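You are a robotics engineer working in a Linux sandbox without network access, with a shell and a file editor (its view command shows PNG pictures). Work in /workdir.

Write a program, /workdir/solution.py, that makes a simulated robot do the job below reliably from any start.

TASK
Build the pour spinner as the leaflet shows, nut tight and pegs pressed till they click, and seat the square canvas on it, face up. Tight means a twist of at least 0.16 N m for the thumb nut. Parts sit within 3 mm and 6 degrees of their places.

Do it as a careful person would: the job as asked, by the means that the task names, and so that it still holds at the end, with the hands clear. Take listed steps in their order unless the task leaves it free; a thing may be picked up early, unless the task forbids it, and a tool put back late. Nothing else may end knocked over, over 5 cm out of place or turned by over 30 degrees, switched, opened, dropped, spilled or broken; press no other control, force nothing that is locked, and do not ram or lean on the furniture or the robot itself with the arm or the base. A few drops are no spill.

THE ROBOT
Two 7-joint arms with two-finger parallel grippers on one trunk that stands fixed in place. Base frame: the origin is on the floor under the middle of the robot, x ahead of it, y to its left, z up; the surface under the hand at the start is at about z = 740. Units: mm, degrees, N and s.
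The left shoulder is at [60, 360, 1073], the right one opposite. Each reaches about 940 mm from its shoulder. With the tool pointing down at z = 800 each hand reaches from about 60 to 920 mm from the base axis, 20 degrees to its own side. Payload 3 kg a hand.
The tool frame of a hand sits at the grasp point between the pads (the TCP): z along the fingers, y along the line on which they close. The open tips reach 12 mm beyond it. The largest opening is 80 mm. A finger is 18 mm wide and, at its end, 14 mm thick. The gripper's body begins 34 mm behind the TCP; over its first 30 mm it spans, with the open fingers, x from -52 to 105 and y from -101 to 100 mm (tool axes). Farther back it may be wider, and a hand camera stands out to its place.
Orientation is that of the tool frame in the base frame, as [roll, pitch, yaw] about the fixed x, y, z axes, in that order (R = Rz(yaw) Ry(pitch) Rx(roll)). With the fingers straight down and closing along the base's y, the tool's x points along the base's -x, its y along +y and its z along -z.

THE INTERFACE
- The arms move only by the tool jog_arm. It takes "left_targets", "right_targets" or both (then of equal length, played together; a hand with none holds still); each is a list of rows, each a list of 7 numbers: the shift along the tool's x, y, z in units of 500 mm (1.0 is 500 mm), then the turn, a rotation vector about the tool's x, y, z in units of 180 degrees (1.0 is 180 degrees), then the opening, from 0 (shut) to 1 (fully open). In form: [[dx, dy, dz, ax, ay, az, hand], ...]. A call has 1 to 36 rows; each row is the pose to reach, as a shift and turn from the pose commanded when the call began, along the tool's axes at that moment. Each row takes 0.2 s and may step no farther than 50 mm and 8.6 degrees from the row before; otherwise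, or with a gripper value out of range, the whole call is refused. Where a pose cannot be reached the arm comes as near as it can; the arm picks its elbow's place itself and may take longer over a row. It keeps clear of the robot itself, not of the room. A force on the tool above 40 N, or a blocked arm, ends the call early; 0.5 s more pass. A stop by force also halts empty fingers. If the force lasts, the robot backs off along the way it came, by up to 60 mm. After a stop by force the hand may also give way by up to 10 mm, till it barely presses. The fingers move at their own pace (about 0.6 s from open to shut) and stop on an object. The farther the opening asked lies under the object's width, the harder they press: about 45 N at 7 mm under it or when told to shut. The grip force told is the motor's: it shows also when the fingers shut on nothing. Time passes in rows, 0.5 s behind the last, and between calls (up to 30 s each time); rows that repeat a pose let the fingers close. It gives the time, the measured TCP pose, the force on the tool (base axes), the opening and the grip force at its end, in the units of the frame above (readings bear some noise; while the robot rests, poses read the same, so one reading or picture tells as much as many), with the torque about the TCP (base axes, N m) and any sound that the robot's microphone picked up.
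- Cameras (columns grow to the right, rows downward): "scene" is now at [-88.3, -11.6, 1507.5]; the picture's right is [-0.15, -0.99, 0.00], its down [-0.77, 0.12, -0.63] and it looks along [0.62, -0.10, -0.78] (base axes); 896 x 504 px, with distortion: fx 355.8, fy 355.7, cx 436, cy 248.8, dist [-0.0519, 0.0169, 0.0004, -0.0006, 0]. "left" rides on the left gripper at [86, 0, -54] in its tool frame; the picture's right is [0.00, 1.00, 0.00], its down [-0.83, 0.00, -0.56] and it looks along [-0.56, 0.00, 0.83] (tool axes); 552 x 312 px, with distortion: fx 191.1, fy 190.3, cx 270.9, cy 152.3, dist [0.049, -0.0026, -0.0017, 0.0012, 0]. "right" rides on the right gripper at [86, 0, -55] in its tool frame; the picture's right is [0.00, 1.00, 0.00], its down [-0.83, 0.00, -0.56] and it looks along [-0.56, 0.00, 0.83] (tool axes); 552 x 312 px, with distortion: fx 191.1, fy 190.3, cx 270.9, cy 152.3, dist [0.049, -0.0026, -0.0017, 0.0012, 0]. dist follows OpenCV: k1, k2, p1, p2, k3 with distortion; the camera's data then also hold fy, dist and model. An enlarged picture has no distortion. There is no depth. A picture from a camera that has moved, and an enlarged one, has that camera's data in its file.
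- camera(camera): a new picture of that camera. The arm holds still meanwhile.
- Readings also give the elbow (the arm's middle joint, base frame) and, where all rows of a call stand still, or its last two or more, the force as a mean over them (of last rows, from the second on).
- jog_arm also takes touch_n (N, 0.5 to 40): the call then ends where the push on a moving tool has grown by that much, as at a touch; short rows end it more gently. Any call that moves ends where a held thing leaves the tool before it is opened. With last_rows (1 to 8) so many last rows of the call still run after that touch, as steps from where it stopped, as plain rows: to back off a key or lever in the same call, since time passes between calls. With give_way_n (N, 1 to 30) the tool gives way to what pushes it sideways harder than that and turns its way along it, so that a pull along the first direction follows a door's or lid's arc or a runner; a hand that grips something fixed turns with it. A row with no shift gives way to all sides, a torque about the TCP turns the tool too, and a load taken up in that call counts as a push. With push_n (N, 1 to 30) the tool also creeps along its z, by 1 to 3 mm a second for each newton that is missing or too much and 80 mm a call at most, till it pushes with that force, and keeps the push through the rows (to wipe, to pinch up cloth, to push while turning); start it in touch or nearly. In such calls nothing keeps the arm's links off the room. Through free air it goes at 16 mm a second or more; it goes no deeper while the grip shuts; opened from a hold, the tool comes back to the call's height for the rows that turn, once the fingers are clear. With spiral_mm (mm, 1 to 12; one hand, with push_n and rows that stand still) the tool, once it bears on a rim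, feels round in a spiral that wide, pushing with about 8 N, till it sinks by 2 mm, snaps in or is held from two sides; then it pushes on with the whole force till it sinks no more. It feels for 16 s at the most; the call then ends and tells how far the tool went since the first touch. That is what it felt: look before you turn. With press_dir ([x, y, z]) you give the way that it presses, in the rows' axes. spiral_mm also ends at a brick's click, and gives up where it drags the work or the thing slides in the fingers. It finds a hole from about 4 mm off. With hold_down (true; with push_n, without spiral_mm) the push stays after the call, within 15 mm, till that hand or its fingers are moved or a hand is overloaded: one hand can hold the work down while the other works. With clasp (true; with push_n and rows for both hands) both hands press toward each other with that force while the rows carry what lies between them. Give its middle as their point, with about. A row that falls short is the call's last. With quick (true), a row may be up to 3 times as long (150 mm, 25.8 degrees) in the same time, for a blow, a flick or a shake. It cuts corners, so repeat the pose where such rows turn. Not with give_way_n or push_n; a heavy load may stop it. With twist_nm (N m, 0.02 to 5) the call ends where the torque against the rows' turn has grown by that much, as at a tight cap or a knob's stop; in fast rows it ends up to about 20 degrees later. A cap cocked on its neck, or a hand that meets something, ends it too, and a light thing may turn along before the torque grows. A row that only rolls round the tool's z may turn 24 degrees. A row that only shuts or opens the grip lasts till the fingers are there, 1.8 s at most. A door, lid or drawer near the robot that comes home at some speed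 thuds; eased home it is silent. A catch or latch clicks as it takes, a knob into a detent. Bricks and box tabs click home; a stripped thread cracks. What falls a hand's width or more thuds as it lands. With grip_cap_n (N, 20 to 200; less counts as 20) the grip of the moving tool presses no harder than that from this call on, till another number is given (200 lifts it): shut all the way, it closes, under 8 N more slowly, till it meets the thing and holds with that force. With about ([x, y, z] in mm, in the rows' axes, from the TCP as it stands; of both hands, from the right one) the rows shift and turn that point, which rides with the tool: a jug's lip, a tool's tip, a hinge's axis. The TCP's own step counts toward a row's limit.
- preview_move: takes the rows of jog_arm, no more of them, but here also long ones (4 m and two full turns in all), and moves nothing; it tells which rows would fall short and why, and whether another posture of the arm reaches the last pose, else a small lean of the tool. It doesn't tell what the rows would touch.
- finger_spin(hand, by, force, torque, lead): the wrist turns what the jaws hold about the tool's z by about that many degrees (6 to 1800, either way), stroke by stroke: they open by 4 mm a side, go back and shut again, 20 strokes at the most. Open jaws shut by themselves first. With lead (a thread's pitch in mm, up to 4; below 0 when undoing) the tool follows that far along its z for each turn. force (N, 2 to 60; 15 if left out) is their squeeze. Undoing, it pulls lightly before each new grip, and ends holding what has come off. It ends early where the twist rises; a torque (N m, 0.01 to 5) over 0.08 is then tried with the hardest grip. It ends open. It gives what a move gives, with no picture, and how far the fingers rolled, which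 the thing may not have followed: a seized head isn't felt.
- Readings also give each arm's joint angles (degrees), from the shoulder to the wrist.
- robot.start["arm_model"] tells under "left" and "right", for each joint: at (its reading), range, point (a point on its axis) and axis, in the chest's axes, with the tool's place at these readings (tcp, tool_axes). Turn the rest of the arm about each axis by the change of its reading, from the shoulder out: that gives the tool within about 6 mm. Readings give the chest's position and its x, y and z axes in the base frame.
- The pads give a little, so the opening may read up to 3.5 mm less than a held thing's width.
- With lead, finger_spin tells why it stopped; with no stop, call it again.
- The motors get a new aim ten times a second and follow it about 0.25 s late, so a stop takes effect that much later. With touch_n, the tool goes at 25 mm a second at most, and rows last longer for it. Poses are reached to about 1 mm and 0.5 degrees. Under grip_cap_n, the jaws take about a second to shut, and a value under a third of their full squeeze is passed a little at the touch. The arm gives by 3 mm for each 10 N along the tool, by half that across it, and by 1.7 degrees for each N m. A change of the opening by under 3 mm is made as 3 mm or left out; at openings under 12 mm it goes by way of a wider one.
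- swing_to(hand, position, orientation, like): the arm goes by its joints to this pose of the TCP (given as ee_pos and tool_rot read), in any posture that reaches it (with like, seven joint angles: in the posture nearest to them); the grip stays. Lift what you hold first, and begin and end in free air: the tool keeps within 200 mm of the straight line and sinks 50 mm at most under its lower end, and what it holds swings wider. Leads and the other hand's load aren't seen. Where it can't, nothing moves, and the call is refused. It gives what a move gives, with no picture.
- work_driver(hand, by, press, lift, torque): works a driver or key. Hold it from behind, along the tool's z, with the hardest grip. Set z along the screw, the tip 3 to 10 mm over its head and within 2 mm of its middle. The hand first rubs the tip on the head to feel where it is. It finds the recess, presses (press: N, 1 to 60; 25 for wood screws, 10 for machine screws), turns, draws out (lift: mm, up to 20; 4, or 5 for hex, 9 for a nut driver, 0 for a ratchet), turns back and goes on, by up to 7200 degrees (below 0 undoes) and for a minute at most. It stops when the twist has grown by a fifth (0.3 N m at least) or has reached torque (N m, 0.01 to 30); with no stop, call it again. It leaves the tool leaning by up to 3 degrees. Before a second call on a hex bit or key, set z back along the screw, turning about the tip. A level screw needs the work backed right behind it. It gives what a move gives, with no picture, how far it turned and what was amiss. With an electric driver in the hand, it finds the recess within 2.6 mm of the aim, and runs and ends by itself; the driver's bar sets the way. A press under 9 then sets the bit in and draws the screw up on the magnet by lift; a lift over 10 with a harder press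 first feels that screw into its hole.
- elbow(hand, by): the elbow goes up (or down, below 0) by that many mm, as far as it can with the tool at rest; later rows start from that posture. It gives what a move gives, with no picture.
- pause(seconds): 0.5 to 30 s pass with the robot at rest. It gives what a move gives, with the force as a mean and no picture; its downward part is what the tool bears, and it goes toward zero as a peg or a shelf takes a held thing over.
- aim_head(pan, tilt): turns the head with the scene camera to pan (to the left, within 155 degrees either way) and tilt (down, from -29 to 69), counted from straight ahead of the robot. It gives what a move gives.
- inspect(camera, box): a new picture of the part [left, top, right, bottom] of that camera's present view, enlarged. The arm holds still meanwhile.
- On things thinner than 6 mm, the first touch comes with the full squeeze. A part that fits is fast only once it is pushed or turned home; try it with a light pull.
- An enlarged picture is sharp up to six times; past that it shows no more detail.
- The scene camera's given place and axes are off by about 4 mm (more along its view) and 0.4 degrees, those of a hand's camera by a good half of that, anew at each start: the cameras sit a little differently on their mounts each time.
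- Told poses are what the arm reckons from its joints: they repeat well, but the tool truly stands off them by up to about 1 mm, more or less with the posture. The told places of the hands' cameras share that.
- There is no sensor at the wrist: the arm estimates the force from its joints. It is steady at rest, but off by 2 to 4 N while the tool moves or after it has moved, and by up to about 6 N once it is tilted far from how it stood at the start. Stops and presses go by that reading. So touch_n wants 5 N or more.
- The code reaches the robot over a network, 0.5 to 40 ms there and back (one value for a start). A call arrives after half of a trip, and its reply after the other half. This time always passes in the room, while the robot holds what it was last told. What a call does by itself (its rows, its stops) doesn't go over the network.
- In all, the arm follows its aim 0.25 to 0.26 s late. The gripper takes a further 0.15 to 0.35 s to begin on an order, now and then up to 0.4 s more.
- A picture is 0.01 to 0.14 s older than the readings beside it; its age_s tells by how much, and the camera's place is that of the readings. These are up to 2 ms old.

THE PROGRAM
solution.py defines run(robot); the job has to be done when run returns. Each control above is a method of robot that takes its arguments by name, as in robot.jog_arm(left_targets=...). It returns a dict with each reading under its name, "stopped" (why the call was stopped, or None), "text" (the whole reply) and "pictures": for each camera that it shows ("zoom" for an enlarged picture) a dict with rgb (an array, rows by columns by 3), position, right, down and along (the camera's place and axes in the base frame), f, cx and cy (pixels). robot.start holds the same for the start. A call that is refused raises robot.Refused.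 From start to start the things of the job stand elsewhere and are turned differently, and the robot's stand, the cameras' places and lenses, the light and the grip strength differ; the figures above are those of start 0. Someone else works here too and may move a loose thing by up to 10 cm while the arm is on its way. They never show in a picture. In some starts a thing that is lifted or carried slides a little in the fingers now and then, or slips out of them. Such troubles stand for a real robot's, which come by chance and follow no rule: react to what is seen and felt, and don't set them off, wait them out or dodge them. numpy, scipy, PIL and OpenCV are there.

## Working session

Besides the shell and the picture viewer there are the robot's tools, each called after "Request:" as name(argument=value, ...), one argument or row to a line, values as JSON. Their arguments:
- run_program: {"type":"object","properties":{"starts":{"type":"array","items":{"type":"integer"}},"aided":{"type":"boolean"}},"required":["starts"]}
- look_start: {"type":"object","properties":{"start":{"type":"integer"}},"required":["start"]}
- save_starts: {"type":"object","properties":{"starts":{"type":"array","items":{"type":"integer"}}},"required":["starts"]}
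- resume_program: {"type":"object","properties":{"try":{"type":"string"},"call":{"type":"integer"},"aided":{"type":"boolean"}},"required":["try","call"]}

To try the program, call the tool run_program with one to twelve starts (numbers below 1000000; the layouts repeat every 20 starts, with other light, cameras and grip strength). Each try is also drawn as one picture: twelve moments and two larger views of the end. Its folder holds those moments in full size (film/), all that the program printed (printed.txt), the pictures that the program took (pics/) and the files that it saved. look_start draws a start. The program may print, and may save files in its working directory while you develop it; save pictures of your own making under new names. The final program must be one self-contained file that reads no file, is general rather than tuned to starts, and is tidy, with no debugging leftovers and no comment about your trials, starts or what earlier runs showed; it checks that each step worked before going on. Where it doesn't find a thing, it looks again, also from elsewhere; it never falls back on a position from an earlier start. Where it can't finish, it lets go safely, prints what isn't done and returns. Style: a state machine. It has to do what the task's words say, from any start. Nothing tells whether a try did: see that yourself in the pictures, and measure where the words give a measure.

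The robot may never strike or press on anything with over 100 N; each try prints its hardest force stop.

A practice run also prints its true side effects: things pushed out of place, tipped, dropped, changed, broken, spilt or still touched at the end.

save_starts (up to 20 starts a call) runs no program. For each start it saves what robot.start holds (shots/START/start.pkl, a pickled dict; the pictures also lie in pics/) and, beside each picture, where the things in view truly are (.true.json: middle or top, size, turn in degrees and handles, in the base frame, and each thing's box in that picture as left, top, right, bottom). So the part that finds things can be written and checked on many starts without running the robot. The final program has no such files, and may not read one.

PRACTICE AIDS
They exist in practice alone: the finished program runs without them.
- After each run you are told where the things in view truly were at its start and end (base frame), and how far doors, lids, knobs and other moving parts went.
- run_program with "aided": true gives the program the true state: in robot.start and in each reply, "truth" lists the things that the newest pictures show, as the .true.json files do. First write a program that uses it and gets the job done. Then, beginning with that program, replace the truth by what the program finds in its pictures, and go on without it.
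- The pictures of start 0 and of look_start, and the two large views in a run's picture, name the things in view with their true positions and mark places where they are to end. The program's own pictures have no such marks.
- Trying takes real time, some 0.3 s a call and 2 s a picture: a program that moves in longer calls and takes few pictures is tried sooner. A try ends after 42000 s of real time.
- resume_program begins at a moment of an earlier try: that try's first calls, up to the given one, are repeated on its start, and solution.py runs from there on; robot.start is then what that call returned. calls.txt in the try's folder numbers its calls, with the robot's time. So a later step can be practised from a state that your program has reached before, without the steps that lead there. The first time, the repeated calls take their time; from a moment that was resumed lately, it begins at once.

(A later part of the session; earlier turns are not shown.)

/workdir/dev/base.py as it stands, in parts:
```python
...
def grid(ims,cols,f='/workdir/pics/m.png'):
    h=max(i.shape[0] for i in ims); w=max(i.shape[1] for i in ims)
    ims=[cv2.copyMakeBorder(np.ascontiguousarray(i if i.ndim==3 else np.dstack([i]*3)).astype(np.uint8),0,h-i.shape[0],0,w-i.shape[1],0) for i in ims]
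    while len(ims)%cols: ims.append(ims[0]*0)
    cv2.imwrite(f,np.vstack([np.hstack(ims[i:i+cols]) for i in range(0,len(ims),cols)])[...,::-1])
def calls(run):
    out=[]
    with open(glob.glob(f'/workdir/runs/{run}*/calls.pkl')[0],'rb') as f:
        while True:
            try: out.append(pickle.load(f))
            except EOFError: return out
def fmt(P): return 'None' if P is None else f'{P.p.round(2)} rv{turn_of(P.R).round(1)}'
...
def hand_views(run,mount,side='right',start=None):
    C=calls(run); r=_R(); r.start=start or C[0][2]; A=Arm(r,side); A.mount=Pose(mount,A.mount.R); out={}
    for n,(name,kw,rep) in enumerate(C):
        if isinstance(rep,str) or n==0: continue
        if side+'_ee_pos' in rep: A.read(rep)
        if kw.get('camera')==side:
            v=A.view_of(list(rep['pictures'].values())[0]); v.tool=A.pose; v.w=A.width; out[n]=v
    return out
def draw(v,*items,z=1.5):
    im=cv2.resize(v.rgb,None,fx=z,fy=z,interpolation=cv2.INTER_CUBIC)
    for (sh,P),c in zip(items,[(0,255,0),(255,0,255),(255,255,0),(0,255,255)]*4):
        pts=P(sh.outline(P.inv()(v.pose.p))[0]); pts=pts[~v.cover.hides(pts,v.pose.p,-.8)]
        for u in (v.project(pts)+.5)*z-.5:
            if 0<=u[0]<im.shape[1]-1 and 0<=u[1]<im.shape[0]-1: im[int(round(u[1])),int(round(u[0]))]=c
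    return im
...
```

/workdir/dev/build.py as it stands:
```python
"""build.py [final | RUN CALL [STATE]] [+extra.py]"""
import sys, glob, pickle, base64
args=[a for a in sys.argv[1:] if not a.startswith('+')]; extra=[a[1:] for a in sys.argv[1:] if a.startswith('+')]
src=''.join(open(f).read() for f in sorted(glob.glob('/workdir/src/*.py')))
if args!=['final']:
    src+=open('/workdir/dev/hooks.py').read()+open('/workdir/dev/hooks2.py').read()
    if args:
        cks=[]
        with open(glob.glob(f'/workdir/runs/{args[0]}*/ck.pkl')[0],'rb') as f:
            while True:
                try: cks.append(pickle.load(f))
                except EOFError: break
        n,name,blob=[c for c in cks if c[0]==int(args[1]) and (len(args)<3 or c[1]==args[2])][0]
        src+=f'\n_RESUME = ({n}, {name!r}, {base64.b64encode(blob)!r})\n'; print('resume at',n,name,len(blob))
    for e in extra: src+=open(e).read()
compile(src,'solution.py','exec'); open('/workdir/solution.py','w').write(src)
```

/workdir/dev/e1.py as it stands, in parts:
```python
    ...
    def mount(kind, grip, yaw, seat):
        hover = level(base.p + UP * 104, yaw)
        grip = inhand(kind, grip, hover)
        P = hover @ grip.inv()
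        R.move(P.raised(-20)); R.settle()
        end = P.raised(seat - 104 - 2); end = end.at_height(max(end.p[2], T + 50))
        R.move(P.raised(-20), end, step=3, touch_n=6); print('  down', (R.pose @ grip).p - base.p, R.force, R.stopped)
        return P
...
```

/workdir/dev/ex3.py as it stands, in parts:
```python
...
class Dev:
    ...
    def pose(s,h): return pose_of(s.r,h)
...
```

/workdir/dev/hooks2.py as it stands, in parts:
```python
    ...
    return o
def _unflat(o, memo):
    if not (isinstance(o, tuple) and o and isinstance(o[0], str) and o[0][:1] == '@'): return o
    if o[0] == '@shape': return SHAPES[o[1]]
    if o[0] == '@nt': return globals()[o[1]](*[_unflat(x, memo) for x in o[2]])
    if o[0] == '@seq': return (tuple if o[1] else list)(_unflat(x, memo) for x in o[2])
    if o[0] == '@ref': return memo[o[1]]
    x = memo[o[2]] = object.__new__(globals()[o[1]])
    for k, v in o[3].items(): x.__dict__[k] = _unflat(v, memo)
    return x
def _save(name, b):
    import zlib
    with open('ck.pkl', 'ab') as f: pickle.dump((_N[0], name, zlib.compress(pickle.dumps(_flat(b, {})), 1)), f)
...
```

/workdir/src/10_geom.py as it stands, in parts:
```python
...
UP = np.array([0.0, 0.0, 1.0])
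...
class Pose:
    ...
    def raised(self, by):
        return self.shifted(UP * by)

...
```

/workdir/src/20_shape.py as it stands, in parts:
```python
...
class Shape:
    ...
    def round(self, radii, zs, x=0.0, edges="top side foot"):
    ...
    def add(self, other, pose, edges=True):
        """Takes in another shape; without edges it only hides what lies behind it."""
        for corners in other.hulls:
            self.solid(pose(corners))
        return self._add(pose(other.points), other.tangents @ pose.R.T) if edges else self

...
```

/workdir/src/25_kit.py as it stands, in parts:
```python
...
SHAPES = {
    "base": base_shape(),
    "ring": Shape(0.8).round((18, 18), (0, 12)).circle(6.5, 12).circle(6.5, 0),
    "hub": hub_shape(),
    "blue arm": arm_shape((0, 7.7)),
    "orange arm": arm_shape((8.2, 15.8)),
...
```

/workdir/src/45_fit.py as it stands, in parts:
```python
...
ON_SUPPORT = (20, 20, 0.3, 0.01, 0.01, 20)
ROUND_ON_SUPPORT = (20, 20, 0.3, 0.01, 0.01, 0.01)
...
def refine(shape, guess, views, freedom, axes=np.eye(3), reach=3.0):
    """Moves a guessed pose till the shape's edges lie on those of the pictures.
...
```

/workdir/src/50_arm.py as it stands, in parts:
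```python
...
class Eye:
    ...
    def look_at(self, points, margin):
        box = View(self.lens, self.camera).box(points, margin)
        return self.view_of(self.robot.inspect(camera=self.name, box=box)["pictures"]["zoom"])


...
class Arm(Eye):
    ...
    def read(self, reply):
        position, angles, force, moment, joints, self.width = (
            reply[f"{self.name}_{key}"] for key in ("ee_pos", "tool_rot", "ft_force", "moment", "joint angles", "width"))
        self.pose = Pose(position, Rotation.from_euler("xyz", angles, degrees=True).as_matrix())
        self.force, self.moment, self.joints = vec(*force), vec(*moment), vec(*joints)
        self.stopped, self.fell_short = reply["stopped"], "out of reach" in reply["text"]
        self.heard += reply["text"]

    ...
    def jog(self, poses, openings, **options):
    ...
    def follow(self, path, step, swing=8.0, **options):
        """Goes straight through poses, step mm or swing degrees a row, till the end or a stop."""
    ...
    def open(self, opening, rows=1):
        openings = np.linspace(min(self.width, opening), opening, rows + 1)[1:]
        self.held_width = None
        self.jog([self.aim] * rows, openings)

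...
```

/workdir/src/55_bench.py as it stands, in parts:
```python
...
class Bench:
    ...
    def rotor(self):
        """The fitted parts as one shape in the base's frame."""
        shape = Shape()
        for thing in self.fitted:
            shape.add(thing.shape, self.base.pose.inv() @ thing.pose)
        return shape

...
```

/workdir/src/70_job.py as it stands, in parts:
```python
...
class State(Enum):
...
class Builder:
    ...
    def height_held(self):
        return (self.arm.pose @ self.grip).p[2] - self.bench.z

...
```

```bash
cd /workdir && awk '($1>=162 && $1<=195)' runs/012_start0/trace.txt | sed -e "s/'right_targets'/n/" -e 's/\[[^]]*, [^]]*, [^]]*, [^]]*, [^]]*, [^]]*, [^]]*\]//' | cut -c1-380; head -22 runs/012_start0/dev.txt | cut -c1-200
```

```text
162 None inspect r {'camera': 'right', 'box': [194, 115, 347, 201]}       
163 266.1 jog_arm r {n: 3} [487.9, -220.2, 787.1] [-179.9, 0.2, 179.9] [-1.1, 0.7, 1.2] 40.6 0.2  right joints allow a turn about the tool's z of: [150.0, -270.0]
164 268.0 jog_arm r {n: 7, 'touch_n': 8} [488.0, -221.0, 755.2] [-179.9, 0.2, 179.9] [0.2, 0.9, 0.2] 40.6 0.1  right joints allow a turn about the tool's z of: [150.0, -280.0]
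165 269.1 jog_arm r {n: 1} [488.0, -221.0, 755.1] [-179.9, 0.2, 179.9] [0.1, 0.8, 0.3] 28.9 45.2  right joints allow a turn about the tool's z of: [150.0, -280.0]
166 270.4 jog_arm r {n: 3} [487.5, -220.6, 810.3] [-179.9, 0.1, 179.9] [-0.2, 0.2, -0.8] 28.9 44.6  right joints allow a turn about the tool's z of: [150.0, -270.0]
167 274.3 jog_arm r {n: 17} [591.5, -110.3, 853.0] [179.9, -0.1, -66.4] [-1.3, -1.3, -0.7] 28.9 45.1  right joints allow a turn about the tool's z of: [240.0, -160.0]
168 275.7 jog_arm r {n: 4} [610.7, -90.0, 858.6] [179.8, -0.1, -45.0] [-0.6, 0.1, -1.7] 28.9 45.5  right joints allow a turn about the tool's z of: [260.0, -140.0]
169 276.7 pause r {'seconds': 0.5} [610.6, -90.1, 858.6] [179.8, -0.1, -45.1] [-0.5, 0.2, -1.7] 28.9 45.9  
170 None inspect r {'camera': 'right', 'box': [176, 162, 368, 271]}       
171 280.4 jog_arm r {n: 14} [463.9, 74.0, 788.4] [-179.9, -16.1, -40.0] [-0.3, -0.8, -0.6] 28.9 44.9  right joints allow a turn about the tool's z of: [240.0, -160.0]
172 281.4 pause r {'seconds': 0.5} [464.1, 73.7, 788.6] [-179.9, -16.1, -40.1] [-0.3, -1.0, -0.5] 28.9 45.4  
173 283.3 jog_arm r {n: 7, 'touch_n': 6} [463.9, 74.1, 757.6] [-179.8, -16.1, -40.1] [-0.3, 0.2, 0.9] 28.9 45.0  right joints allow a turn about the tool's z of: [240.0, -160.0]
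174 285.2 jog_arm r {n: 3} [463.9, 73.6, 757.2] [-179.8, -16.0, -40.1] [-0.8, -0.6, 0.8] 50.7 0.0  right joints allow a turn about the tool's z of: [240.0, -160.0]
175 286.3 jog_arm r {n: 3} [463.3, 73.3, 811.5] [-179.9, -16.0, -40.1] [-2.1, -0.2, -1.8] 50.7 0.3  right joints allow a turn about the tool's z of: [240.0, -160.0]
176 289.1 jog_arm r {n: 7} [470.2, 68.3, 810.0] [179.9, 0.0, -10.0] [-1.4, 0.8, -0.1] 40.8 0.1  right joints allow a turn about the tool's z of: [280.0, -120.0]
177 290.2 pause r {'seconds': 0.5} [470.2, 68.4, 810.1] [179.9, -0.1, -10.1] [-1.1, 0.8, -0.1] 40.8 0.0  
178 None inspect r {'camera': 'right', 'box': [194, 113, 347, 200]}       
179 291.6 jog_arm r {n: 3} [466.1, 71.8, 786.6] [179.9, 0.0, -14.8] [-1.0, -0.3, -0.1] 40.8 0.1  right joints allow a turn about the tool's z of: [270.0, -130.0]
180 293.5 jog_arm r {n: 7, 'touch_n': 8} [466.9, 71.6, 754.7] [179.9, 0.0, -14.8] [-0.3, -0.6, -0.3] 40.8 0.0  right joints allow a turn about the tool's z of: [270.0, -130.0]
181 294.7 jog_arm r {n: 1} [466.9, 71.7, 754.7] [179.9, 0.0, -14.8] [-0.2, -0.4, -0.3] 28.9 45.2  right joints allow a turn about the tool's z of: [270.0, -130.0]
182 295.8 jog_arm r {n: 3} [467.0, 71.8, 809.9] [179.9, 0.0, -14.8] [-1.3, -0.7, -2.2] 28.9 44.8  right joints allow a turn about the tool's z of: [270.0, -130.0]
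183 298.9 jog_arm r {n: 13} [611.5, -89.8, 856.8] [179.8, 0.0, -44.8] [-1.4, 0.4, -1.8] 28.9 44.4  right joints allow a turn about the tool's z of: [260.0, -140.0]
184 300.0 pause r {'seconds': 0.5} [611.3, -89.5, 856.8] [179.8, 0.1, -44.8] [-1.3, 0.4, -1.9] 28.9 44.5  
185 None inspect r {'camera': 'right', 'box': [176, 163, 368, 272]}       
186 301.0 jog_arm r {n: 2} [616.2, -95.9, 842.3] [-179.7, 3.0, -45.0] [-1.1, 0.7, -0.3] 28.9 45.2  right joints allow a turn about the tool's z of: [260.0, -130.0]
187 302.1 pause r {'seconds': 0.5} [616.3, -95.8, 842.6] [-179.7, 2.9, -45.0] [-1.1, 0.8, -0.4] 28.9 44.9  
188 303.6 jog_arm r {n: 6, 'touch_n': 6} [615.7, -94.4, 835.2] [-179.7, 3.0, -45.0] [-0.5, 1.0, -1.0] 28.9 44.8  right joints allow a turn about the tool's z of: [260.0, -130.0] | stopped in row 5 (right hand): the force on the tool changed by as much as was asked; the commanded pose now lies on the row's line, as far along as the tool got
189 328.5 finger_spin r {'hand': 'right', 'by': 1800, 'force': 15, 'torque': 0.27, 'lead': 1.25} [614.5, -93.6, 833.3] [177.4, 1.5, -105.1] [-1.1, -0.3, -0.9] 0.0 34.6  fingers rolled: 240.0 | strokes: 2 | stopped: the grip shut on nothing
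190 329.6 jog_arm r {n: 1} [614.5, -93.6, 833.3] [177.4, 1.5, -105.1] [-1.1, -0.1, -0.9] 40.0 0.0  right joints allow a turn about the tool's z of: [200.0, -190.0]
191 330.7 jog_arm r {n: 3} [614.4, -93.4, 875.5] [177.5, 1.5, -105.1] [-0.1, -1.5, -0.9] 40.0 0.1  right joints allow a turn about the tool's z of: [200.0, -190.0]
192 331.7 pause r {'seconds': 0.5} [614.4, -93.4, 875.5] [177.4, 1.5, -105.1] [-0.2, -1.4, -0.8] 40.0 0.1  
193 None inspect r {'camera': 'right', 'box': [210, 125, 338, 197]}       
194 332.8 jog_arm r {n: 1} [614.4, -93.4, 875.4] [177.4, 1.5, -105.1] [-0.1, -1.5, -0.8] 51.0 0.0  right joints allow a turn about the tool's z of: [200.0, -190.0]
195 334.0 jog_arm r {n: 3} [613.8, -94.1, 931.0] [177.4, 1.5, -105.2] [-2.1, -0.1, 0.4] 51.0 0.1  right joints allow a turn about the tool's z of: [170.0, -190.0]
[0] == survey  
[3]    refine find_flat base s=0.82 at [615.5 -94.3 740. ] d=[-0.47  1.68 -0.  ] r=[-0.  0. -0.]
[7]    refine calibrate  s=0.98 at [-1.  -1.   1.7] d=[-1.03 -0.97  1.74] r=[ 0.  0. -0.]
[15]    refine calibrate  s=1.00 at [-2.4  0.7  4.8] d=[-2.38  0.73  4.78] r=[ 0. -0. -0.]
[19]    refine survey base s=0.84 at [610.8 -90.2 740. ] d=[-4.75  4.14  0.01] r=[ 0. -0.  0.]
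[22]    refine measure_base base s=0.86 at [611.  -90.1 740.3] d=[0.24 0.06 0.28] r=[ 0. -0. -0.]
[26]    refine measure_base base s=0.85 at [610.7 -90.1 740.7] d=[-0.28  0.05  0.4 ] r=[ 0. -0.  0.]
[27]    refine measure_base base s=0.85 at [610.6 -90.1 741. ] d=[-0.15 -0.01  0.3 ] r=[ 0. -0. -0.]
[30]    refine find_flat canvas s=0.89 at [ 629.1 -333.   776. ] d=[-6.93  3.01 -0.01] r=[-0.   0.  -3.2]
[30]    refine survey canvas s=0.84 at [ 630.1 -332.8  776. ] d=[1.07 0.18 0.01] r=[0.  0.  0.2]
[30]    find_parts ring 0.96 [391. 100. 747.] t0
[30]    find_parts hub 0.86 [ 372. -226.  755.] t0
[30]    find_parts blue arm 0.83 [565.  64. 754.] t0
[30]    find_parts orange arm 0.83 [628. 114. 754.] t0
[30]    find_parts nut 0.81 [ 486. -221.  748.] t0
[30]    find_parts peg 0.95 [661. 167. 753.] t90 | 0.91 [ 460. -344.  753.] t90 | 0.88 [355. -45. 753.] t90 | 0.88 [ 720. -134.  753.] t90
[30]    refine survey leaflet s=0.96 at [766.  -35.6 741. ] d=[-2.04  0.37  0.04] r=[-0.   0.   0.6]
[30] == next_step  
[30]    choose right cost 2.1 [391. 100. 755.] yaw 15 lean 0 direct
[30] == approach ring [390.55  99.64 740.98] rv[-0.  0.  0.]
[30]    choose right cost 2.1 [391. 100. 755.] yaw 15 lean 0 direct
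[33]    find_parts ring 0.98 [392. 101. 747.] t0
```

```bash
cd /workdir && cat >> dev/base.py <<'EOF'
def ck(run,n,state=None):
    import zlib
    src=open('/workdir/dev/hooks2.py').read(); exec(src[src.index('def _unflat'):src.index('def _save')],globals())
    with open(glob.glob(f'/workdir/runs/{run}*/ck.pkl')[0],'rb') as f:
        while True:
            c=pickle.load(f)
            if c[0]==n and state in (None,c[1]): return _unflat(pickle.loads(zlib.decompress(c[2])),{})
EOF
cat > dev/a1.py <<'EOF'
exec(open('/workdir/dev/base.py').read())
b=ck('012_start0',110); V=hand_views('012_start0',b.fitter.mount.p)
ims=[]
for n,c in ((108,110),(129,131),(150,152)):
    b=ck('012_start0',c); v=V[n]; rot=b.bench.rotor(); ax=b.bench.base.pose
    held=v.tool@b.grip
    im0=draw(v,(b.part.shape,held),z=1)
    v.cover.add(b.part.shape,held,edges=False)
    for th in b.bench.fitted[1:]:
        f=refine(th.shape,th.pose,[v],ON_SUPPORT); print(n,th.kind,fmt(f.pose),round(f.score,2),'was',fmt(th.pose))
    f=refine(SHAPES['base'],ax,[v],ROUND_ON_SUPPORT); print('base',fmt(f.pose),f.score)
    ims.append(im0)
ims.append(V[170].rgb); ims.append(V[185].rgb); ims.append(V[178].rgb)
print([i.shape for i in ims]); grid(ims,2)
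EOF
python3 dev/a1.py
```

```text
108 hub [610.59 -90.08 776.99] rv[ 0.   0.  45.2] 0.0 was [610.59 -90.08 776.99] rv[ 0.   0.  45.2]
108 blue arm [610.8  -90.14 792.75] rv[ -0.   -0.  135.1] 0.85 was [610.59 -90.08 792.99] rv[  0.    0.  135.3]
base [610.54 -90.45 740.92] rv[-0.  0.  0.] 0.6666666666666666
129 hub [610.59 -90.08 776.99] rv[ 0.   0.  45.2] 0.0 was [610.59 -90.08 776.99] rv[ 0.   0.  45.2]
129 blue arm [611.11 -88.78 792.98] rv[ -0.    0.  136.3] 0.39 was [610.59 -90.08 792.99] rv[  0.    0.  135.3]
base [610.53 -90.19 740.9 ] rv[-0.  0.  0.] 0.6516129032258065
150 hub [610.59 -90.08 776.99] rv[ 0.   0.  45.2] 0.0 was [610.59 -90.08 776.99] rv[ 0.   0.  45.2]
150 blue arm [608.97 -91.6  792.91] rv[ -0.   -0.  134.6] 0.47 was [610.59 -90.08 792.99] rv[  0.    0.  135.3]
base [610.58 -89.94 740.94] rv[-0.  0. -0.] 0.6387096774193548
[(315, 552, 3), (315, 552, 3), (315, 552, 3), (315, 552, 3), (315, 552, 3), (315, 552, 3)]
```

View /workdir/pics/m.png

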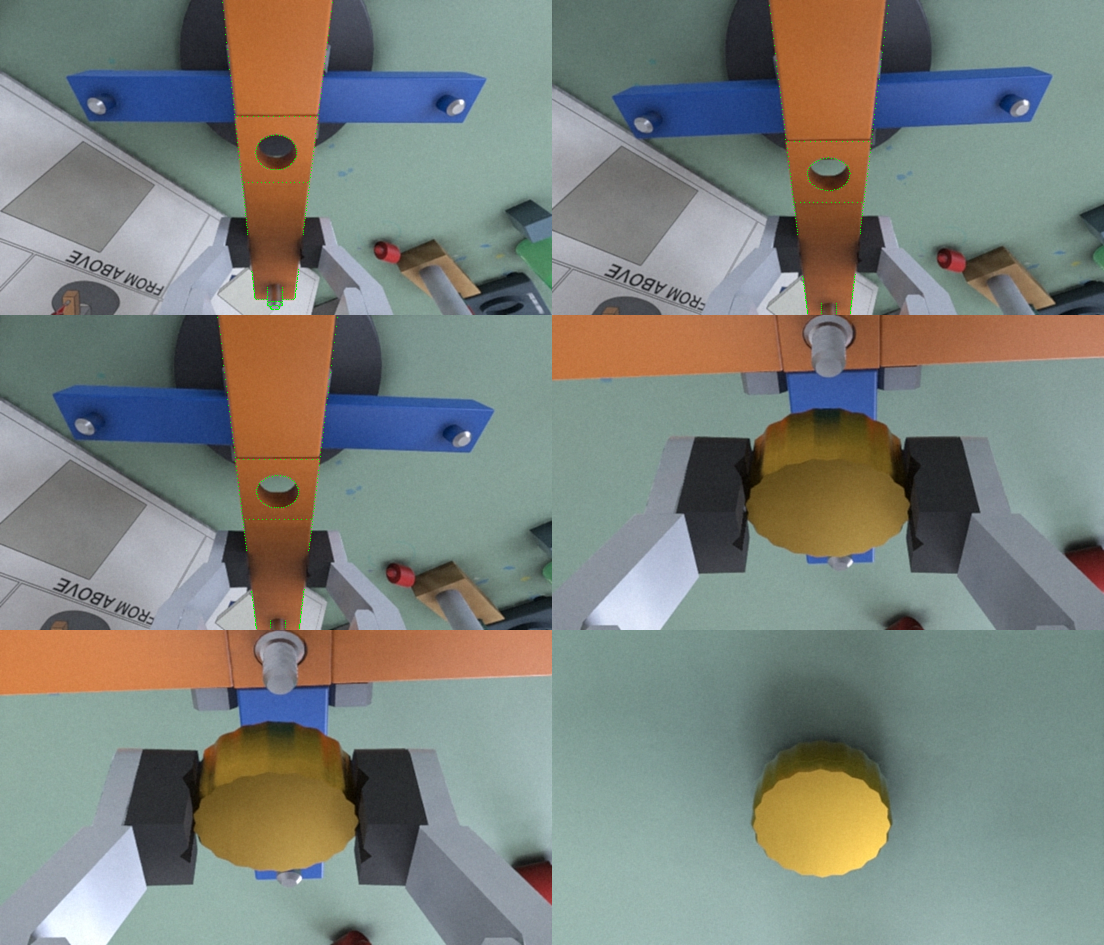

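```bash
cd /workdir && grep -n "TROUBLE" runs/012_start4/dev.txt | head -5; awk '/== slide_on orange/{p=1} p' runs/012_start4/dev.txt | cut -c1-190 | head -90
```

```text
138:[192] TROUBLE the right arm did not get through: out of reach
140:[194] TROUBLE the right arm did not get through: out of reach
142:[196] TROUBLE the right arm did not get through: out of reach
144:[198] TROUBLE the right arm did not get through: out of reach
146:[200] TROUBLE the right arm did not get through: out of reach
[121] == slide_on orange arm 
[125] == check orange arm 
[126]    refine check orange arm s=0.86 at [660.3 -90.2 792.8] d=[0.07 0.03 0.08] r=[-0.3  0.3 -0.3]
[126] == next_step orange arm 
[126]    choose right cost 12.8 [718. 156. 757.] yaw 60 lean 32 release [ 460. -150.  758.]
[126] == approach nut [719.01 157.56 740.73] rv[ 0. -0.  0.]
[126]    choose right cost 12.8 [718. 156. 757.] yaw 60 lean 32 release [ 460. -150.  758.]
[129]    find_parts nut 0.76 [715. 155. 748.] t0
[129]    choose right cost 12.5 [714. 154. 757.] yaw 60 lean 32 release [ 460. -150.  758.]
[129] == grasp nut [714.91 155.25 740.7 ] rv[-0.  0.  0.]
[133] == set_down nut 
[138] == next_step nut 
[138]    choose right cost 0.2 [ 458. -148.  755.] yaw 50 lean 0 direct
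[138] == approach nut [ 458.32 -147.61  740.73] rv[ 0.   0.  20.2]
[138]    choose right cost 0.2 [ 458. -148.  755.] yaw 50 lean 0 direct
[141]    find_parts nut 0.79 [ 460. -147.  748.] t0
[141]    choose right cost 0.0 [ 460. -147.  755.] yaw 45 lean 0 direct
[141] == grasp nut [ 460.42 -147.33  740.7 ] rv[-0.  0.  0.]
[145] == offer nut 
[148]    refine fit_from nut s=0.63 at [660.5 -90.5 842.9] d=[-0.03  0.21  0.  ] r=[-0.7 -0.7 -0. ]
[148]    measure_grip True [-5.    0.2  16.29] rv[  67.4 -162.7   -2.5]
[148] == set_down nut 
[153] == next_step nut 
[153]    choose right cost 0.0 [470.  34. 755.] yaw 120 lean 0 direct
[153] == approach nut [469.7   34.03 740.73] rv[ 0.   0.  74.8]
[153]    choose right cost 0.0 [470.  34. 755.] yaw 120 lean 0 direct
[156]    find_parts nut 0.75 [472.  30. 748.] t0
[156]    choose right cost 0.0 [472.  30. 755.] yaw 120 lean 0 direct
[156] == grasp nut [471.82  30.04 740.71] rv[-0.  0.  0.]
[160] == offer nut 
[163]    refine fit_from nut s=0.61 at [660.5 -90.6 843.9] d=[ 0.43 -0.37 -0.  ] r=[-0.9 -0.9 -0. ]
[163]    measure_grip True [ 0.39  0.17 13.59] rv[155.3 -89.7  -1.7]
[165] == screw_on nut 
[174] == check nut 
[175]    refine check nut s=0.79 at [660.2 -90.2 809.8] d=[-0.02  0.05 -0.94] r=[-0. -0.  0.]
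[175] == next_step nut 
[175]    choose right cost 2.7 [ 509. -236.  757.] yaw 51 lean 24 release [472.  38. 758.]
[175]    choose right cost 11.5 [522. -50. 756.] yaw -16 lean 0 release [477.  12. 756.]
[175]    choose right cost 0.0 [384.  73. 755.] yaw 35 lean 0 direct
[175]    choose right cost 0.6 [408. -63. 757.] yaw 109 lean 47 release [429. -27. 757.]
[175] == approach peg [383.73  72.76 740.73] rv[  0.    0.  139.8]
[175]    choose right cost 0.0 [384.  73. 755.] yaw 35 lean 0 direct
[178]    find_parts peg 0.94 [386.  72. 755.] t0
[178]    choose right cost 0.0 [386.  72. 755.] yaw 30 lean 0 direct
[178] == grasp peg [385.55  71.84 740.71] rv[ 0.  0. -0.]
[182] == offer peg 
[185]    refine measure_cross  s=0.89 at [660.3 -90.5 740.3] d=[ 0.1  -0.31 -0.41] r=[-0.2 -0.3 -0.1]
[186]    refine fit_from peg s=0.96 at [721.9 -26.5 841.8] d=[-0.02  0.22  0.02] r=[-0.5  0.5 -0. ]
[186]    measure_grip True [ 0.11  0.25 14.27] rv[  46.4 -173.2   -0.3]
[188] == press_on peg 
[192] TROUBLE the right arm did not get through: out of reach
[192] == recover peg 
[194] TROUBLE the right arm did not get through: out of reach
[194] == recover peg 
[196] TROUBLE the right arm did not get through: out of reach
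[196] == recover peg 
[198] TROUBLE the right arm did not get through: out of reach
[198] == recover peg 
[200] TROUBLE the right arm did not get through: out of reach
[200] == recover peg 
[202] TROUBLE the right arm did not get through: out of reach
[202] == recover peg 
[204] TROUBLE the right arm did not get through: out of reach
[204] == recover peg 
[206] TROUBLE the right arm did not get through: out of reach
[206] == recover peg 
[208] TROUBLE the right arm did not get through: out of reach
[208] == recover peg 
[210] TROUBLE the right arm did not get through: out of reach
[210] == recover peg 
[212] TROUBLE the right arm did not get through: out of reach
[212] == recover peg 
[214] TROUBLE the right arm did not get through: out of reach
[214] == recover peg 
[216] TROUBLE the right arm did not get through: out of reach
[216] == recover peg 
[218] TROUBLE the right arm did not get through: out of reach
[218] == recover peg 
[220] TROUBLE the right arm did not get through: out of reach
[220] == recover peg 
[222] TROUBLE the right arm did not get through: out of reach
[222] == recover peg 
[224] TROUBLE the right arm did not get through: out of reach
[224] == recover peg 
[226] TROUBLE the right arm did not get through: out of reach
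[226] == recover peg 
[228] TROUBLE the right arm did not get through: out of reach
[228] == recover peg 
[230] TROUBLE the right arm did not get through: out of reach
[230] == recover peg 
```

```bash
cd /workdir && cat > dev/tr.sh <<'EOF'
#!/bin/bash
# tr.sh RUN FROM TO [j]  : trace lines (with j: keep joints)
f=$(ls -d /workdir/runs/$1* | head -1)/trace.txt
if [ -z "$4" ]; then J='s/\[[^][]*, [^][]*, [^][]*, [^][]*, [^][]*, [^][]*, [^][]*\]//'; else J=''; fi
awk -v a=$2 -v b=$3 '$1>=a && $1<=b' $f | sed -e "s/'[a-z]*_targets'/n/" -e "$J" -e "s/, 'press_dir': \[[^]]*\]//" -e "s/[a-z]* joints allow a turn about the tool's z of: \[[^]]*\]//" -e 's/the force on the tool changed by as much as was asked.*/TOUCH/' -e "s/'//g" -e 's/, /,/g' -e 's/jog_arm/jog/' -e 's/  */ /g' | cut -c1-${W:-330}
EOF
chmod +x dev/tr.sh; W=520 dev/tr.sh 012_start4 164 196 j
```

```text
164 247.9 jog r {n: 2} [660.0,-90.2,838.9] [-179.7,1.3,-45.3] [1.1,-2.2,-1.3] 28.9 34.9 [-24.9,58.8,59.5,98.0,-57.1,59.3,-79.7] 
165 248.9 pause r {seconds: 0.5} [660.0,-90.5,838.9] [-179.7,1.2,-45.3] [1.3,-2.2,-1.4] 28.9 34.6 [-25.0,58.8,59.5,98.1,-57.1,59.3,-79.7] 
166 250.4 jog r {n: 6,touch_n: 6} [660.2,-90.3,831.9] [179.9,1.1,-44.9] [0.6,-0.2,0.2] 28.9 34.8 [-24.3,59.2,58.7,97.7,-57.4,59.2,-79.9] | stopped in row 5 (right hand): TOUCH
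167 319.7 finger_spin r {hand: right,by: 1800,force: 15,torque: 0.27,lead: 1.25} [660.7,-90.0,828.7] [-178.9,-0.5,74.7] [0.1,-1.6,-1.4] 45.6 0.0 [39.9,39.3,-17.4,100.9,17.8,43.0,118.3] fingers rolled: 1140.0 | strokes: 7
168 323.6 jog r {n: 17} [659.8,-89.8,828.8] [179.1,-0.9,-168.7] [1.6,-0.4,-0.9] 45.6 0.0 [22.4,37.7,1.9,101.4,-0.1,41.5,12.6] 
169 327.3 jog r {n: 16} [659.8,-89.8,829.1] [179.6,1.0,-52.3] [-0.1,-2.4,-2.5] 45.6 0.1 [2.6,40.7,23.8,100.7,-21.0,43.8,-90.9] 
170 328.0 jog r {n: 1} [660.1,-90.3,829.1] [179.9,1.2,-45.1] [0.7,-0.9,-0.9] 45.6 0.1 [1.2,41.0,25.2,100.8,-22.2,43.9,-97.5] 
171 403.5 finger_spin r {hand: right,by: 1800,force: 15,torque: 0.27,lead: 1.25} [660.6,-89.7,827.0] [178.9,-0.3,-142.6] [1.2,-1.5,0.1] 43.9 0.1 [15.1,38.4,9.8,101.2,-7.6,41.6,-8.8] fingers rolled: 1042.0 | strokes: 8 | stopped: the twist at the wrist rose to the torque asked for
172 404.7 jog r {n: 1} [660.6,-89.7,827.0] [178.9,-0.3,-142.6] [1.3,-1.5,0.2] 40.8 0.0 [15.1,38.4,9.8,101.2,-7.6,41.6,-8.8] 
173 405.9 jog r {n: 3} [660.0,-90.4,875.2] [178.9,-0.3,-142.6] [2.8,-1.4,-0.9] 40.8 0.2 [14.5,33.3,10.6,101.8,-6.6,46.1,-9.4] 
174 406.9 pause r {seconds: 0.5} [660.6,-89.9,875.6] [178.9,-0.3,-142.6] [1.0,-2.3,-1.8] 40.8 0.0 [14.5,33.4,10.6,101.6,-6.6,46.3,-9.3] 
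175 None inspect r {camera: right,box: [200,122,336,198]} 
176 411.6 jog r {n: 12} [384.0,73.8,809.9] [179.7,-0.1,-145.3] [0.1,-1.5,0.6] 34.7 0.0 [38.6,25.9,13.4,128.2,-12.3,27.0,27.1] 
177 412.6 pause r {seconds: 0.5} [384.2,73.5,809.9] [179.7,-0.1,-145.4] [-0.2,-1.6,0.3] 34.7 0.1 [38.6,25.9,13.5,128.2,-12.2,27.0,27.0] 
178 None inspect r {camera: right,box: [185,112,352,207]} 
179 414.0 jog r {n: 3} [385.6,71.5,786.6] [-180.0,0.1,-149.8] [1.6,-1.3,1.0] 34.7 0.1 [40.5,29.0,11.1,127.7,-13.1,24.2,32.0] 
180 416.0 jog r {n: 7,touch_n: 8} [385.8,72.0,754.7] [180.0,0.0,-150.2] [-1.4,-2.1,-0.1] 34.7 0.1 [41.9,33.7,9.3,126.1,-14.4,21.1,33.4] 
181 417.1 jog r {n: 1} [385.8,71.9,755.0] [180.0,0.1,-150.2] [0.2,-1.5,0.5] 23.5 34.7 [41.9,33.6,9.4,126.2,-14.4,21.1,33.4] 
182 418.3 jog r {n: 3} [385.1,72.2,810.2] [179.9,0.1,-150.2] [0.6,-0.9,-0.6] 23.5 34.8 [39.7,25.7,12.2,128.4,-11.7,26.8,31.5] 
183 422.7 jog r {n: 19} [722.1,-26.7,855.9] [-179.9,0.1,-134.8] [0.8,-2.6,0.2] 23.5 35.3 [18.5,49.5,11.3,76.5,-10.6,54.8,-13.2] 
184 423.7 pause r {seconds: 0.5} [722.1,-26.6,856.1] [-179.9,0.1,-134.8] [0.7,-2.6,0.3] 23.5 34.7 [18.5,49.5,11.3,76.5,-10.6,54.8,-13.2] 
185 None inspect r {camera: right,box: [13,0,538,296]} 
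186 None inspect r {camera: right,box: [147,163,392,301]} 
187 424.8 jog r {n: 2} [722.6,-27.3,837.3] [179.9,0.6,-134.3] [0.0,-0.9,1.0] 23.5 34.5 [18.3,51.2,11.3,76.6,-10.6,52.8,-13.8] 
188 425.8 pause r {seconds: 0.5} [722.6,-27.3,837.4] [179.9,0.6,-134.3] [0.1,-0.9,0.9] 23.5 35.1 [18.3,51.1,11.3,76.6,-10.6,52.8,-13.9] 
189 427.7 jog r {n: 6,touch_n: 6} [723.9,-27.4,827.7] [179.8,0.6,-134.3] [2.5,-1.8,1.3] 23.1 35.1 [18.4,52.2,11.2,76.1,-10.7,52.2,-13.9] | stopped in row 6 (right hand): TOUCH
190 429.4 jog r {n: 6,push_n: 30} [725.2,-27.9,825.5] [179.9,1.1,-134.7] [-4.1,-8.1,28.4] 23.5 35.0 [18.4,52.6,11.0,76.0,-10.7,51.4,-13.6] 
191 431.7 jog r {n: 1} [726.1,-27.6,827.7] [179.9,1.1,-134.7] [1.9,-2.4,-0.5] 35.4 0.0 [18.4,52.4,11.1,76.0,-10.6,51.6,-13.6] 
192 432.9 jog r {n: 3} [723.1,-27.6,858.6] [179.9,1.1,-134.7] [-0.5,-2.7,-0.4] 35.4 0.0 [18.1,48.9,11.5,77.5,-10.2,53.6,-13.6] | heard: thud
193 434.0 jog r {n: 1} [722.8,-27.4,858.4] [-179.8,0.6,-134.7] [-0.8,-1.2,0.1] 46.2 0.1 [18.4,49.1,11.3,77.1,-10.4,54.2,-13.4] 
194 435.1 jog r {n: 3} [723.3,-26.7,913.6] [-179.8,0.7,-134.8] [-1.0,-2.3,-0.5] 46.2 0.1 [18.1,44.7,11.9,76.3,-9.7,59.3,-13.8] 
195 436.2 jog r {n: 1} [723.2,-26.6,913.6] [-179.8,0.7,-134.7] [-1.2,-2.0,-0.2] 57.1 0.1 [18.1,44.7,11.9,76.3,-9.6,59.4,-13.8] 
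196 437.4 jog r {n: 3} [723.1,-26.7,968.5] [-179.8,0.7,-134.8] [1.6,-2.8,-2.4] 57.1 0.1 [18.0,41.2,12.4,74.0,-8.9,65.1,-14.2] 
```

```bash
cd /workdir && cat > dev/a2.py <<'EOF'
exec(open('/workdir/dev/base.py').read())
C=calls('012_start4')
for n in (189,190,191,192):
    name,kw,r=C[n]; print(n,np.array(kw['right_targets'])[[0,-1]]*[500,500,500,180,180,180,80], r['right_moment']); 
print(C[190][2]['text'][-700:]); print(C[192][2]['text'][-300:])
b=ck('012_start4',188); V=hand_views('012_start4',b.fitter.mount.p)
rot=b.bench.rotor(); ax=b.bench.base.pose
print(fmt(b.seat),[fmt(t.pose) for t in b.bench.fitted])
grid([draw(V[185],(rot,ax),z=2),draw(V[186],(SHAPES['peg'],V[186].tool@b.grip),(rot,ax),z=2)],1)
EOF
python3 dev/a2.py
```

```text
189 [[ 0.12  0.03  2.24  0.04 -0.05  0.15  0.  ]
 [ 0.26  0.02 15.24  0.04 -0.05  0.15  0.  ]] [0.16, 0.37, -0.04]
190 [[0. 0. 0. 0. 0. 0. 0.]
 [0. 0. 0. 0. 0. 0. 0.]] [0.05, 0.53, -0.01]
191 [[ 0.  0.  0.  0.  0.  0. 35.]
 [ 0.  0.  0.  0.  0.  0. 35.]] [0.13, 0.28, -0.14]
192 [[ -0.32   0.03 -16.74   0.     0.     0.    35.  ]
 [ -0.96   0.09 -50.22   0.     0.     0.    35.  ]] [0.35, 0.03, -0.04]
 [-0.05, -0.01, 0.15]
left_width: 40.1
left_finger_force: 0.0
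left_joint angles: [-4.3, -35.4, -17.6, 150.9, -11.0, 63.5, -14.0]
left_elbow: [-61.0, 375.9, 1375.9]
right_ee_pos: [725.2, -27.9, 825.5]
right_tool_rot: [179.9, 1.1, -134.7]
right_ft_force: [-4.1, -8.1, 28.4]
right_mean force: [-3.54, -6.66, 22.57]
right_moment: [0.05, 0.53, -0.01]
right_width: 23.5
right_finger_force: 35.0
right_joint angles: [18.4, 52.6, 11.0, 76.0, -10.7, 51.4, -13.6]
right_elbow: [340.0, -250.1, 1199.9]
right joints allow a turn about the tool's z of: [150.0, -210.0]
chest position: [-0.8, -0.2, 1073.0]
chest axes: [[1.0, 0.0, 0.0008], [0.0, 1.0, 0.0001], [-0.0008, -0.0001, 1.0]]
head pan, tilt: [-12.0, 50.4]
gles: [18.1, 48.9, 11.5, 77.5, -10.2, 53.6, -13.6]
right_elbow: [332.0, -254.1, 1220.0]
right joints allow a turn about the tool's z of: [150.0, -210.0]
chest position: [0.3, 0.2, 1072.9]
chest axes: [[1.0, 0.0, -0.0002], [0.0, 1.0, 0.0], [0.0002, 0.0, 1.0]]
head pan, tilt: [-12.0, 50.4]
heard: thud
[722.31 -27.14 808.73] rv[ 0.   0.  45.4] ['[660.22 -90.21 764.73] rv[ 0.   0.  30.1]', '[660.22 -90.21 776.73] rv[  0.    0.  -44.9]', '[660.22 -90.21 792.73] rv[  0.    0.  -44.6]', '[660.22 -90.21 792.73] rv[  -0.    -0.  -134.7]', '[660.22 -90.21 810.73] rv[  0.    0.  -82.7]']
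```

View /workdir/pics/m.png

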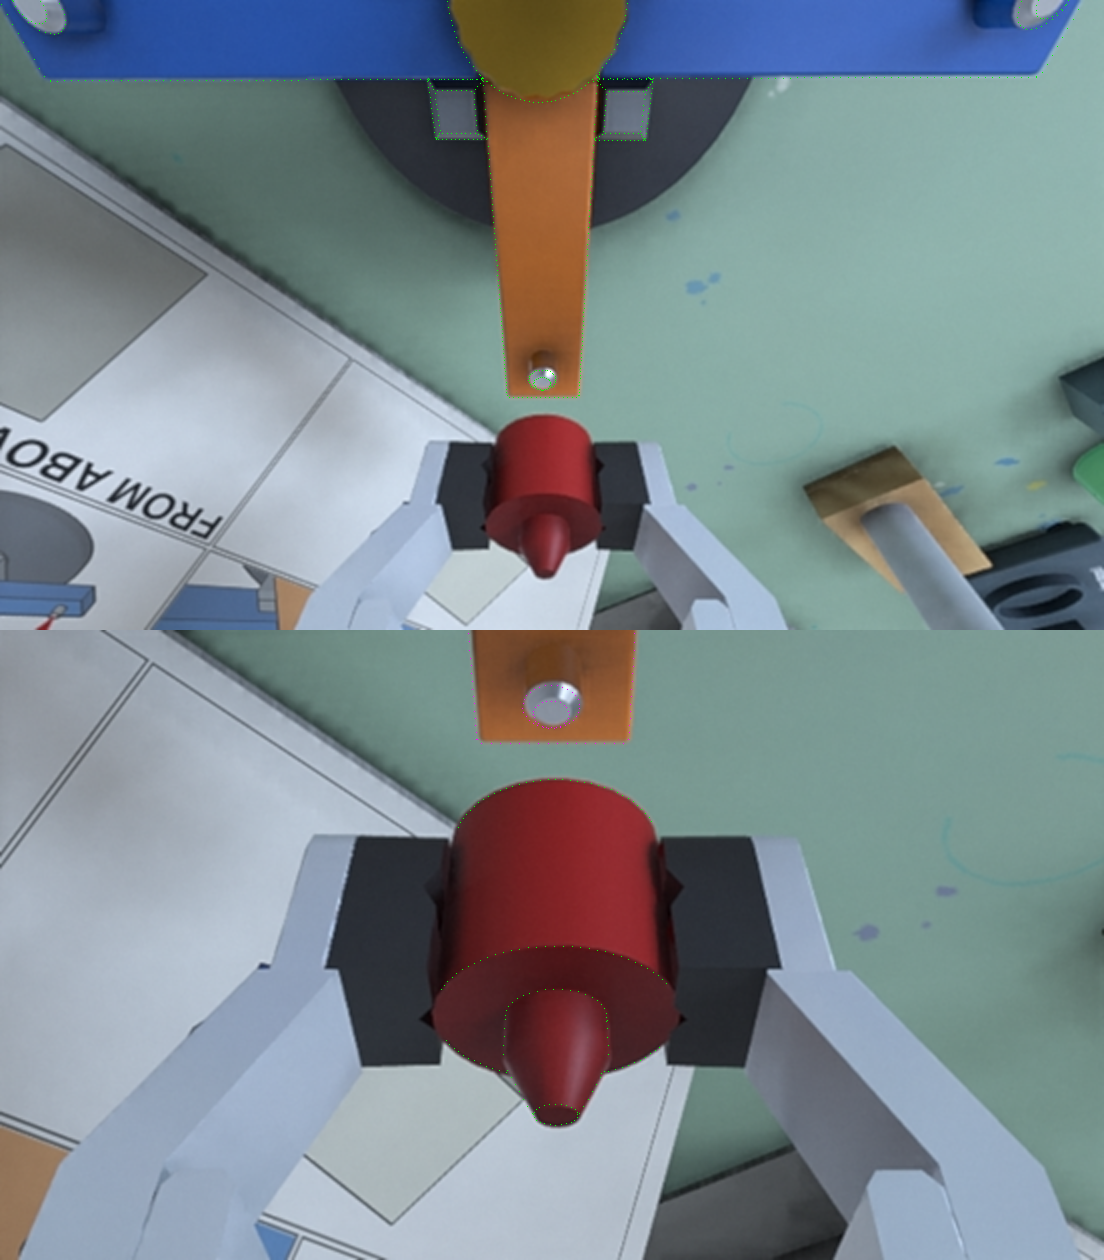

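```bash
cd /workdir && cat > dev/x1.py <<'EOF'

def _before(b, state):
    a = b.arm; L = b.helper
    stud = b.seat.p
    pts = np.array([stud + (0, 0, -15), stud + (0, 0, 35), b.bench.base.pose.p + UP * 70])
    def show(tag):
        print(tag, 'aim', round((a.aim @ b.grip).p[2] - b.bench.z, 1), 'h', round(b.height_held(), 1), ((a.pose @ b.grip).p - stud)[:2].round(1), a.force, 'click' in a.heard)
    a.heard = ''
    start = a.aim
    a.jog([start.raised(-2)] * 2, [0] * 2); show('s')
    for k in range(3, 30, 1):
        a.jog([start.raised(-k)] * 3, [0] * 3); show(k)
        if k % 3 == 0:
            b.head.look_at(pts, 10); a.look_at(pts, 10)
        if a.force[2] > 34 or a.stopped: break
    b.head.look_at(pts, 10); a.look_at(pts, 10)
    while a.force[2] > 2:
        a.jog([a.aim.raised(3)] * 2, [0] * 2); show('up')
    a.open(35); show('open'); b.head.look_at(pts, 10); a.look_at(pts, 10)
    a.follow([a.aim.raised(40)], 10); show('away'); b.head.look_at(pts, 10); a.look_at(pts, 10)
    return State.DONE
EOF
python3 dev/build.py 012_start4 188 +dev/x1.py
```

```text
resume at 188 press_on 672979
```

Request:
resume_program(
  try="012_start4",
  call=188,
  aided=true,
)

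```text
start 4: the program ran to its end; ended at 466 s after 61 calls; force stops 0; side effects: none; picture: runs/013_start4/film.png
truly, at the start (base frame, mm): thrust ring middle [442.0, 115.0, 746.0], turned 33.0 degrees; slotted hub middle [359.0, -206.0, 754.0], turned -105.0 degrees; blue spinner arm middle [632.0, 27.0, 753.0], turned -5.0 degrees; orange spinner arm middle [622.0, 101.0, 753.0], turned -2.0 degrees; square canvas middle [686.0, -299.0, 783.0], turned -95.0 degrees; thumb nut middle [716.0, 155.0, 747.0], turned 29.0 degrees; canvas peg middle [539.0, -130.0, 752.0], turned -29.0 degrees; canvas peg middle [413.0, -64.0, 752.0], turned -69.0 degrees; canvas peg middle [555.0, -220.0, 752.0], turned 72.0 degrees; canvas peg middle [521.0, -49.0, 752.0], turned -16.0 degrees; long whisk middle [685.0, 233.0, 841.0], turned -90.0 degrees; battery cap middle [560.0, 235.0, 752.0], turned -90.0 degrees; canvas rest middle [686.0, -299.0, 757.0], turned -95.0 degrees; green mixing beaker middle [560.0, 320.0, 779.0], turned -90.0 degrees; whisk holder middle [685.0, 280.0, 814.0], turned -90.0 degrees; red-tipped battery middle [685.0, 285.0, 771.0], turned -90.0 degrees
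truly, at the end (base frame, mm): thrust ring middle [659.0, -90.0, 770.0], turned 64.0 degrees; slotted hub middle [659.0, -90.0, 790.0], turned 137.0 degrees; blue spinner arm middle [659.0, -90.0, 805.0], turned 137.0 degrees; orange spinner arm middle [659.0, -90.0, 805.0], turned 47.0 degrees; square canvas middle [686.0, -299.0, 783.0], turned -95.0 degrees; thumb nut middle [660.0, -90.0, 817.0], turned 146.0 degrees; canvas peg middle [724.0, -28.0, 831.0], turned -29.0 degrees; canvas peg middle [413.0, -64.0, 752.0], turned -69.0 degrees; canvas peg middle [509.0, -239.0, 752.0], turned -38.0 degrees; canvas peg middle [521.0, -49.0, 752.0], turned -16.0 degrees; spinner base middle [660.0, -90.0, 780.0], turned -90.0 degrees; spinner leaflet middle [913.0, -64.0, 873.0], turned -92.0 degrees; long whisk middle [685.0, 233.0, 841.0], turned -90.0 degrees; canvas rest middle [686.0, -299.0, 757.0], turned -95.0 degrees; whisk holder middle [685.0, 280.0, 814.0], turned -90.0 degrees; battery cap middle [560.0, 235.0, 752.0], turned -90.0 degrees
s aim 80.2 h 80.3 [0.2 0.1] [ 1.4 -2.3 -0.5] False
3 aim 79.2 h 79.2 [ 0.2 -0. ] [ 2.4 -1.2 -1.3] False
4 aim 78.2 h 78.2 [ 0.3 -0.1] [ 1.4 -2.   0.4] False
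5 aim 77.2 h 77.2 [ 0.3 -0.1] [-1.1 -0.9  0.3] False
6 aim 76.2 h 76.3 [0.3 0.1] [ 0.4 -1.9 -0.1] False
7 aim 75.2 h 75.4 [0.4 0.2] [-0.2 -2.8 -1.2] False
8 aim 74.2 h 74.7 [0.2 0.1] [ 0.1 -1.8 -0.1] False
9 aim 73.2 h 74.2 [0.2 0.1] [ 0.2 -1.9  0.9] False
10 aim 72.2 h 73.6 [0.3 0.2] [ 0.2 -1.8  1.5] False
11 aim 71.2 h 72.6 [0.1 0.3] [-0.2 -1.9  2.2] False
12 aim 70.2 h 72.2 [0.3 0.2] [-0.5 -2.2  3.3] False
13 aim 69.2 h 72.0 [ 0.9 -0. ] [-0.9 -2.7  5. ] False
14 aim 68.2 h 71.8 [ 1.3 -0.1] [-0.2 -2.1  4.7] False
15 aim 67.2 h 71.7 [0.8 0.3] [-1.2 -2.7  5.2] False
16 aim 66.2 h 71.5 [1.3 0.2] [-1.4 -4.2  7.7] False
17 aim 65.2 h 71.4 [1.2 0.4] [-1.6 -4.4  8.9] False
18 aim 64.2 h 71.3 [1.4 0.2] [ 0.1 -2.8 10.4] False
19 aim 63.2 h 71.1 [1.6 0.2] [-2.  -4.7 12.7] False
20 aim 62.2 h 71.1 [1.9 0.3] [-2.4 -5.1 14.2] False
21 aim 61.2 h 71.0 [1.9 0.5] [-0.3 -3.5 15.8] False
22 aim 60.2 h 71.0 [1.9 0.6] [-0.3 -3.4 15.7] False
23 aim 59.2 h 70.9 [2.3 0.5] [-1.9 -4.2 17.7] False
24 aim 58.2 h 70.7 [2.5 0.6] [-2.1 -4.3 19. ] False
25 aim 57.2 h 70.6 [2.8 0.7] [-2.4 -4.8 20.5] False
26 aim 56.2 h 70.6 [3.6 0.4] [-2.9 -5.1 22.2] False
27 aim 55.2 h 70.5 [3.5 0.8] [-2.1 -4.8 23.4] False
28 aim 54.2 h 70.3 [3.4 1.3] [-1.3 -3.7 24.5] False
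29 aim 53.2 h 70.1 [3.6 1.3] [-1.7 -4.1 26.1] False
up aim 56.2 h 70.4 [3.5 1.4] [-0.5 -3.  21.8] False
up aim 59.2 h 70.7 [3.  1.7] [ 0.9 -1.6 16.4] False
up aim 62.2 h 70.9 [3.  1.7] [ 0.6 -1.4 13.4] False
up aim 65.2 h 71.3 [2.5 1.8] [ 1.8 -0.2  8.8] False
up aim 68.2 h 71.9 [2.2 1.6] [0.8 0.6 5. ] False
up aim 71.2 h 72.3 [0.5 0.5] [ 2.3 -0.7  3.1] False
up aim 74.2 h 74.1 [0.2 0.3] [-1.2 -1.2 -1. ] False
open aim 74.2 h 74.1 [0.2 0.4] [-1.2 -1.1 -1.2] False
away aim 114.2 h 114.7 [ 0.1 -0. ] [ 1.3 -1.  -1.8] False
steps done 5 cpu 1
```

```bash
cd /workdir; ls runs/013_start4/pics | grep png | tr '\n' ' '; cat > dev/pm.py <<'EOF'
# pm.py RUN cols camera i j k ... : montage of a run's pictures of one camera (indices in that camera's list)
exec(open('/workdir/dev/base.py').read())
C=calls(sys.argv[1]); P=[list(r['pictures'].values())[0]['rgb'] for n,kw,r in C[1:] if kw.get('camera') and sys.argv[3] in (kw['camera'],'any')]
print(len(P)); grid([np.asarray(P[int(i)]) for i in sys.argv[4:]],int(sys.argv[2]))
EOF
python3 dev/pm.py 013 2 right 0 2 4 9 10 11
```

```text
225_zoom.png 226_zoom.png 230_zoom.png 231_zoom.png 235_zoom.png 236_zoom.png 240_zoom.png 241_zoom.png 245_zoom.png 246_zoom.png 250_zoom.png 251_zoom.png 256_zoom.png 257_zoom.png 261_zoom.png 262_zoom.png 266_zoom.png 267_zoom.png 270_zoom.png 271_zoom.png 280_zoom.png 281_zoom.png 283_zoom.png 284_zoom.png 12
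```

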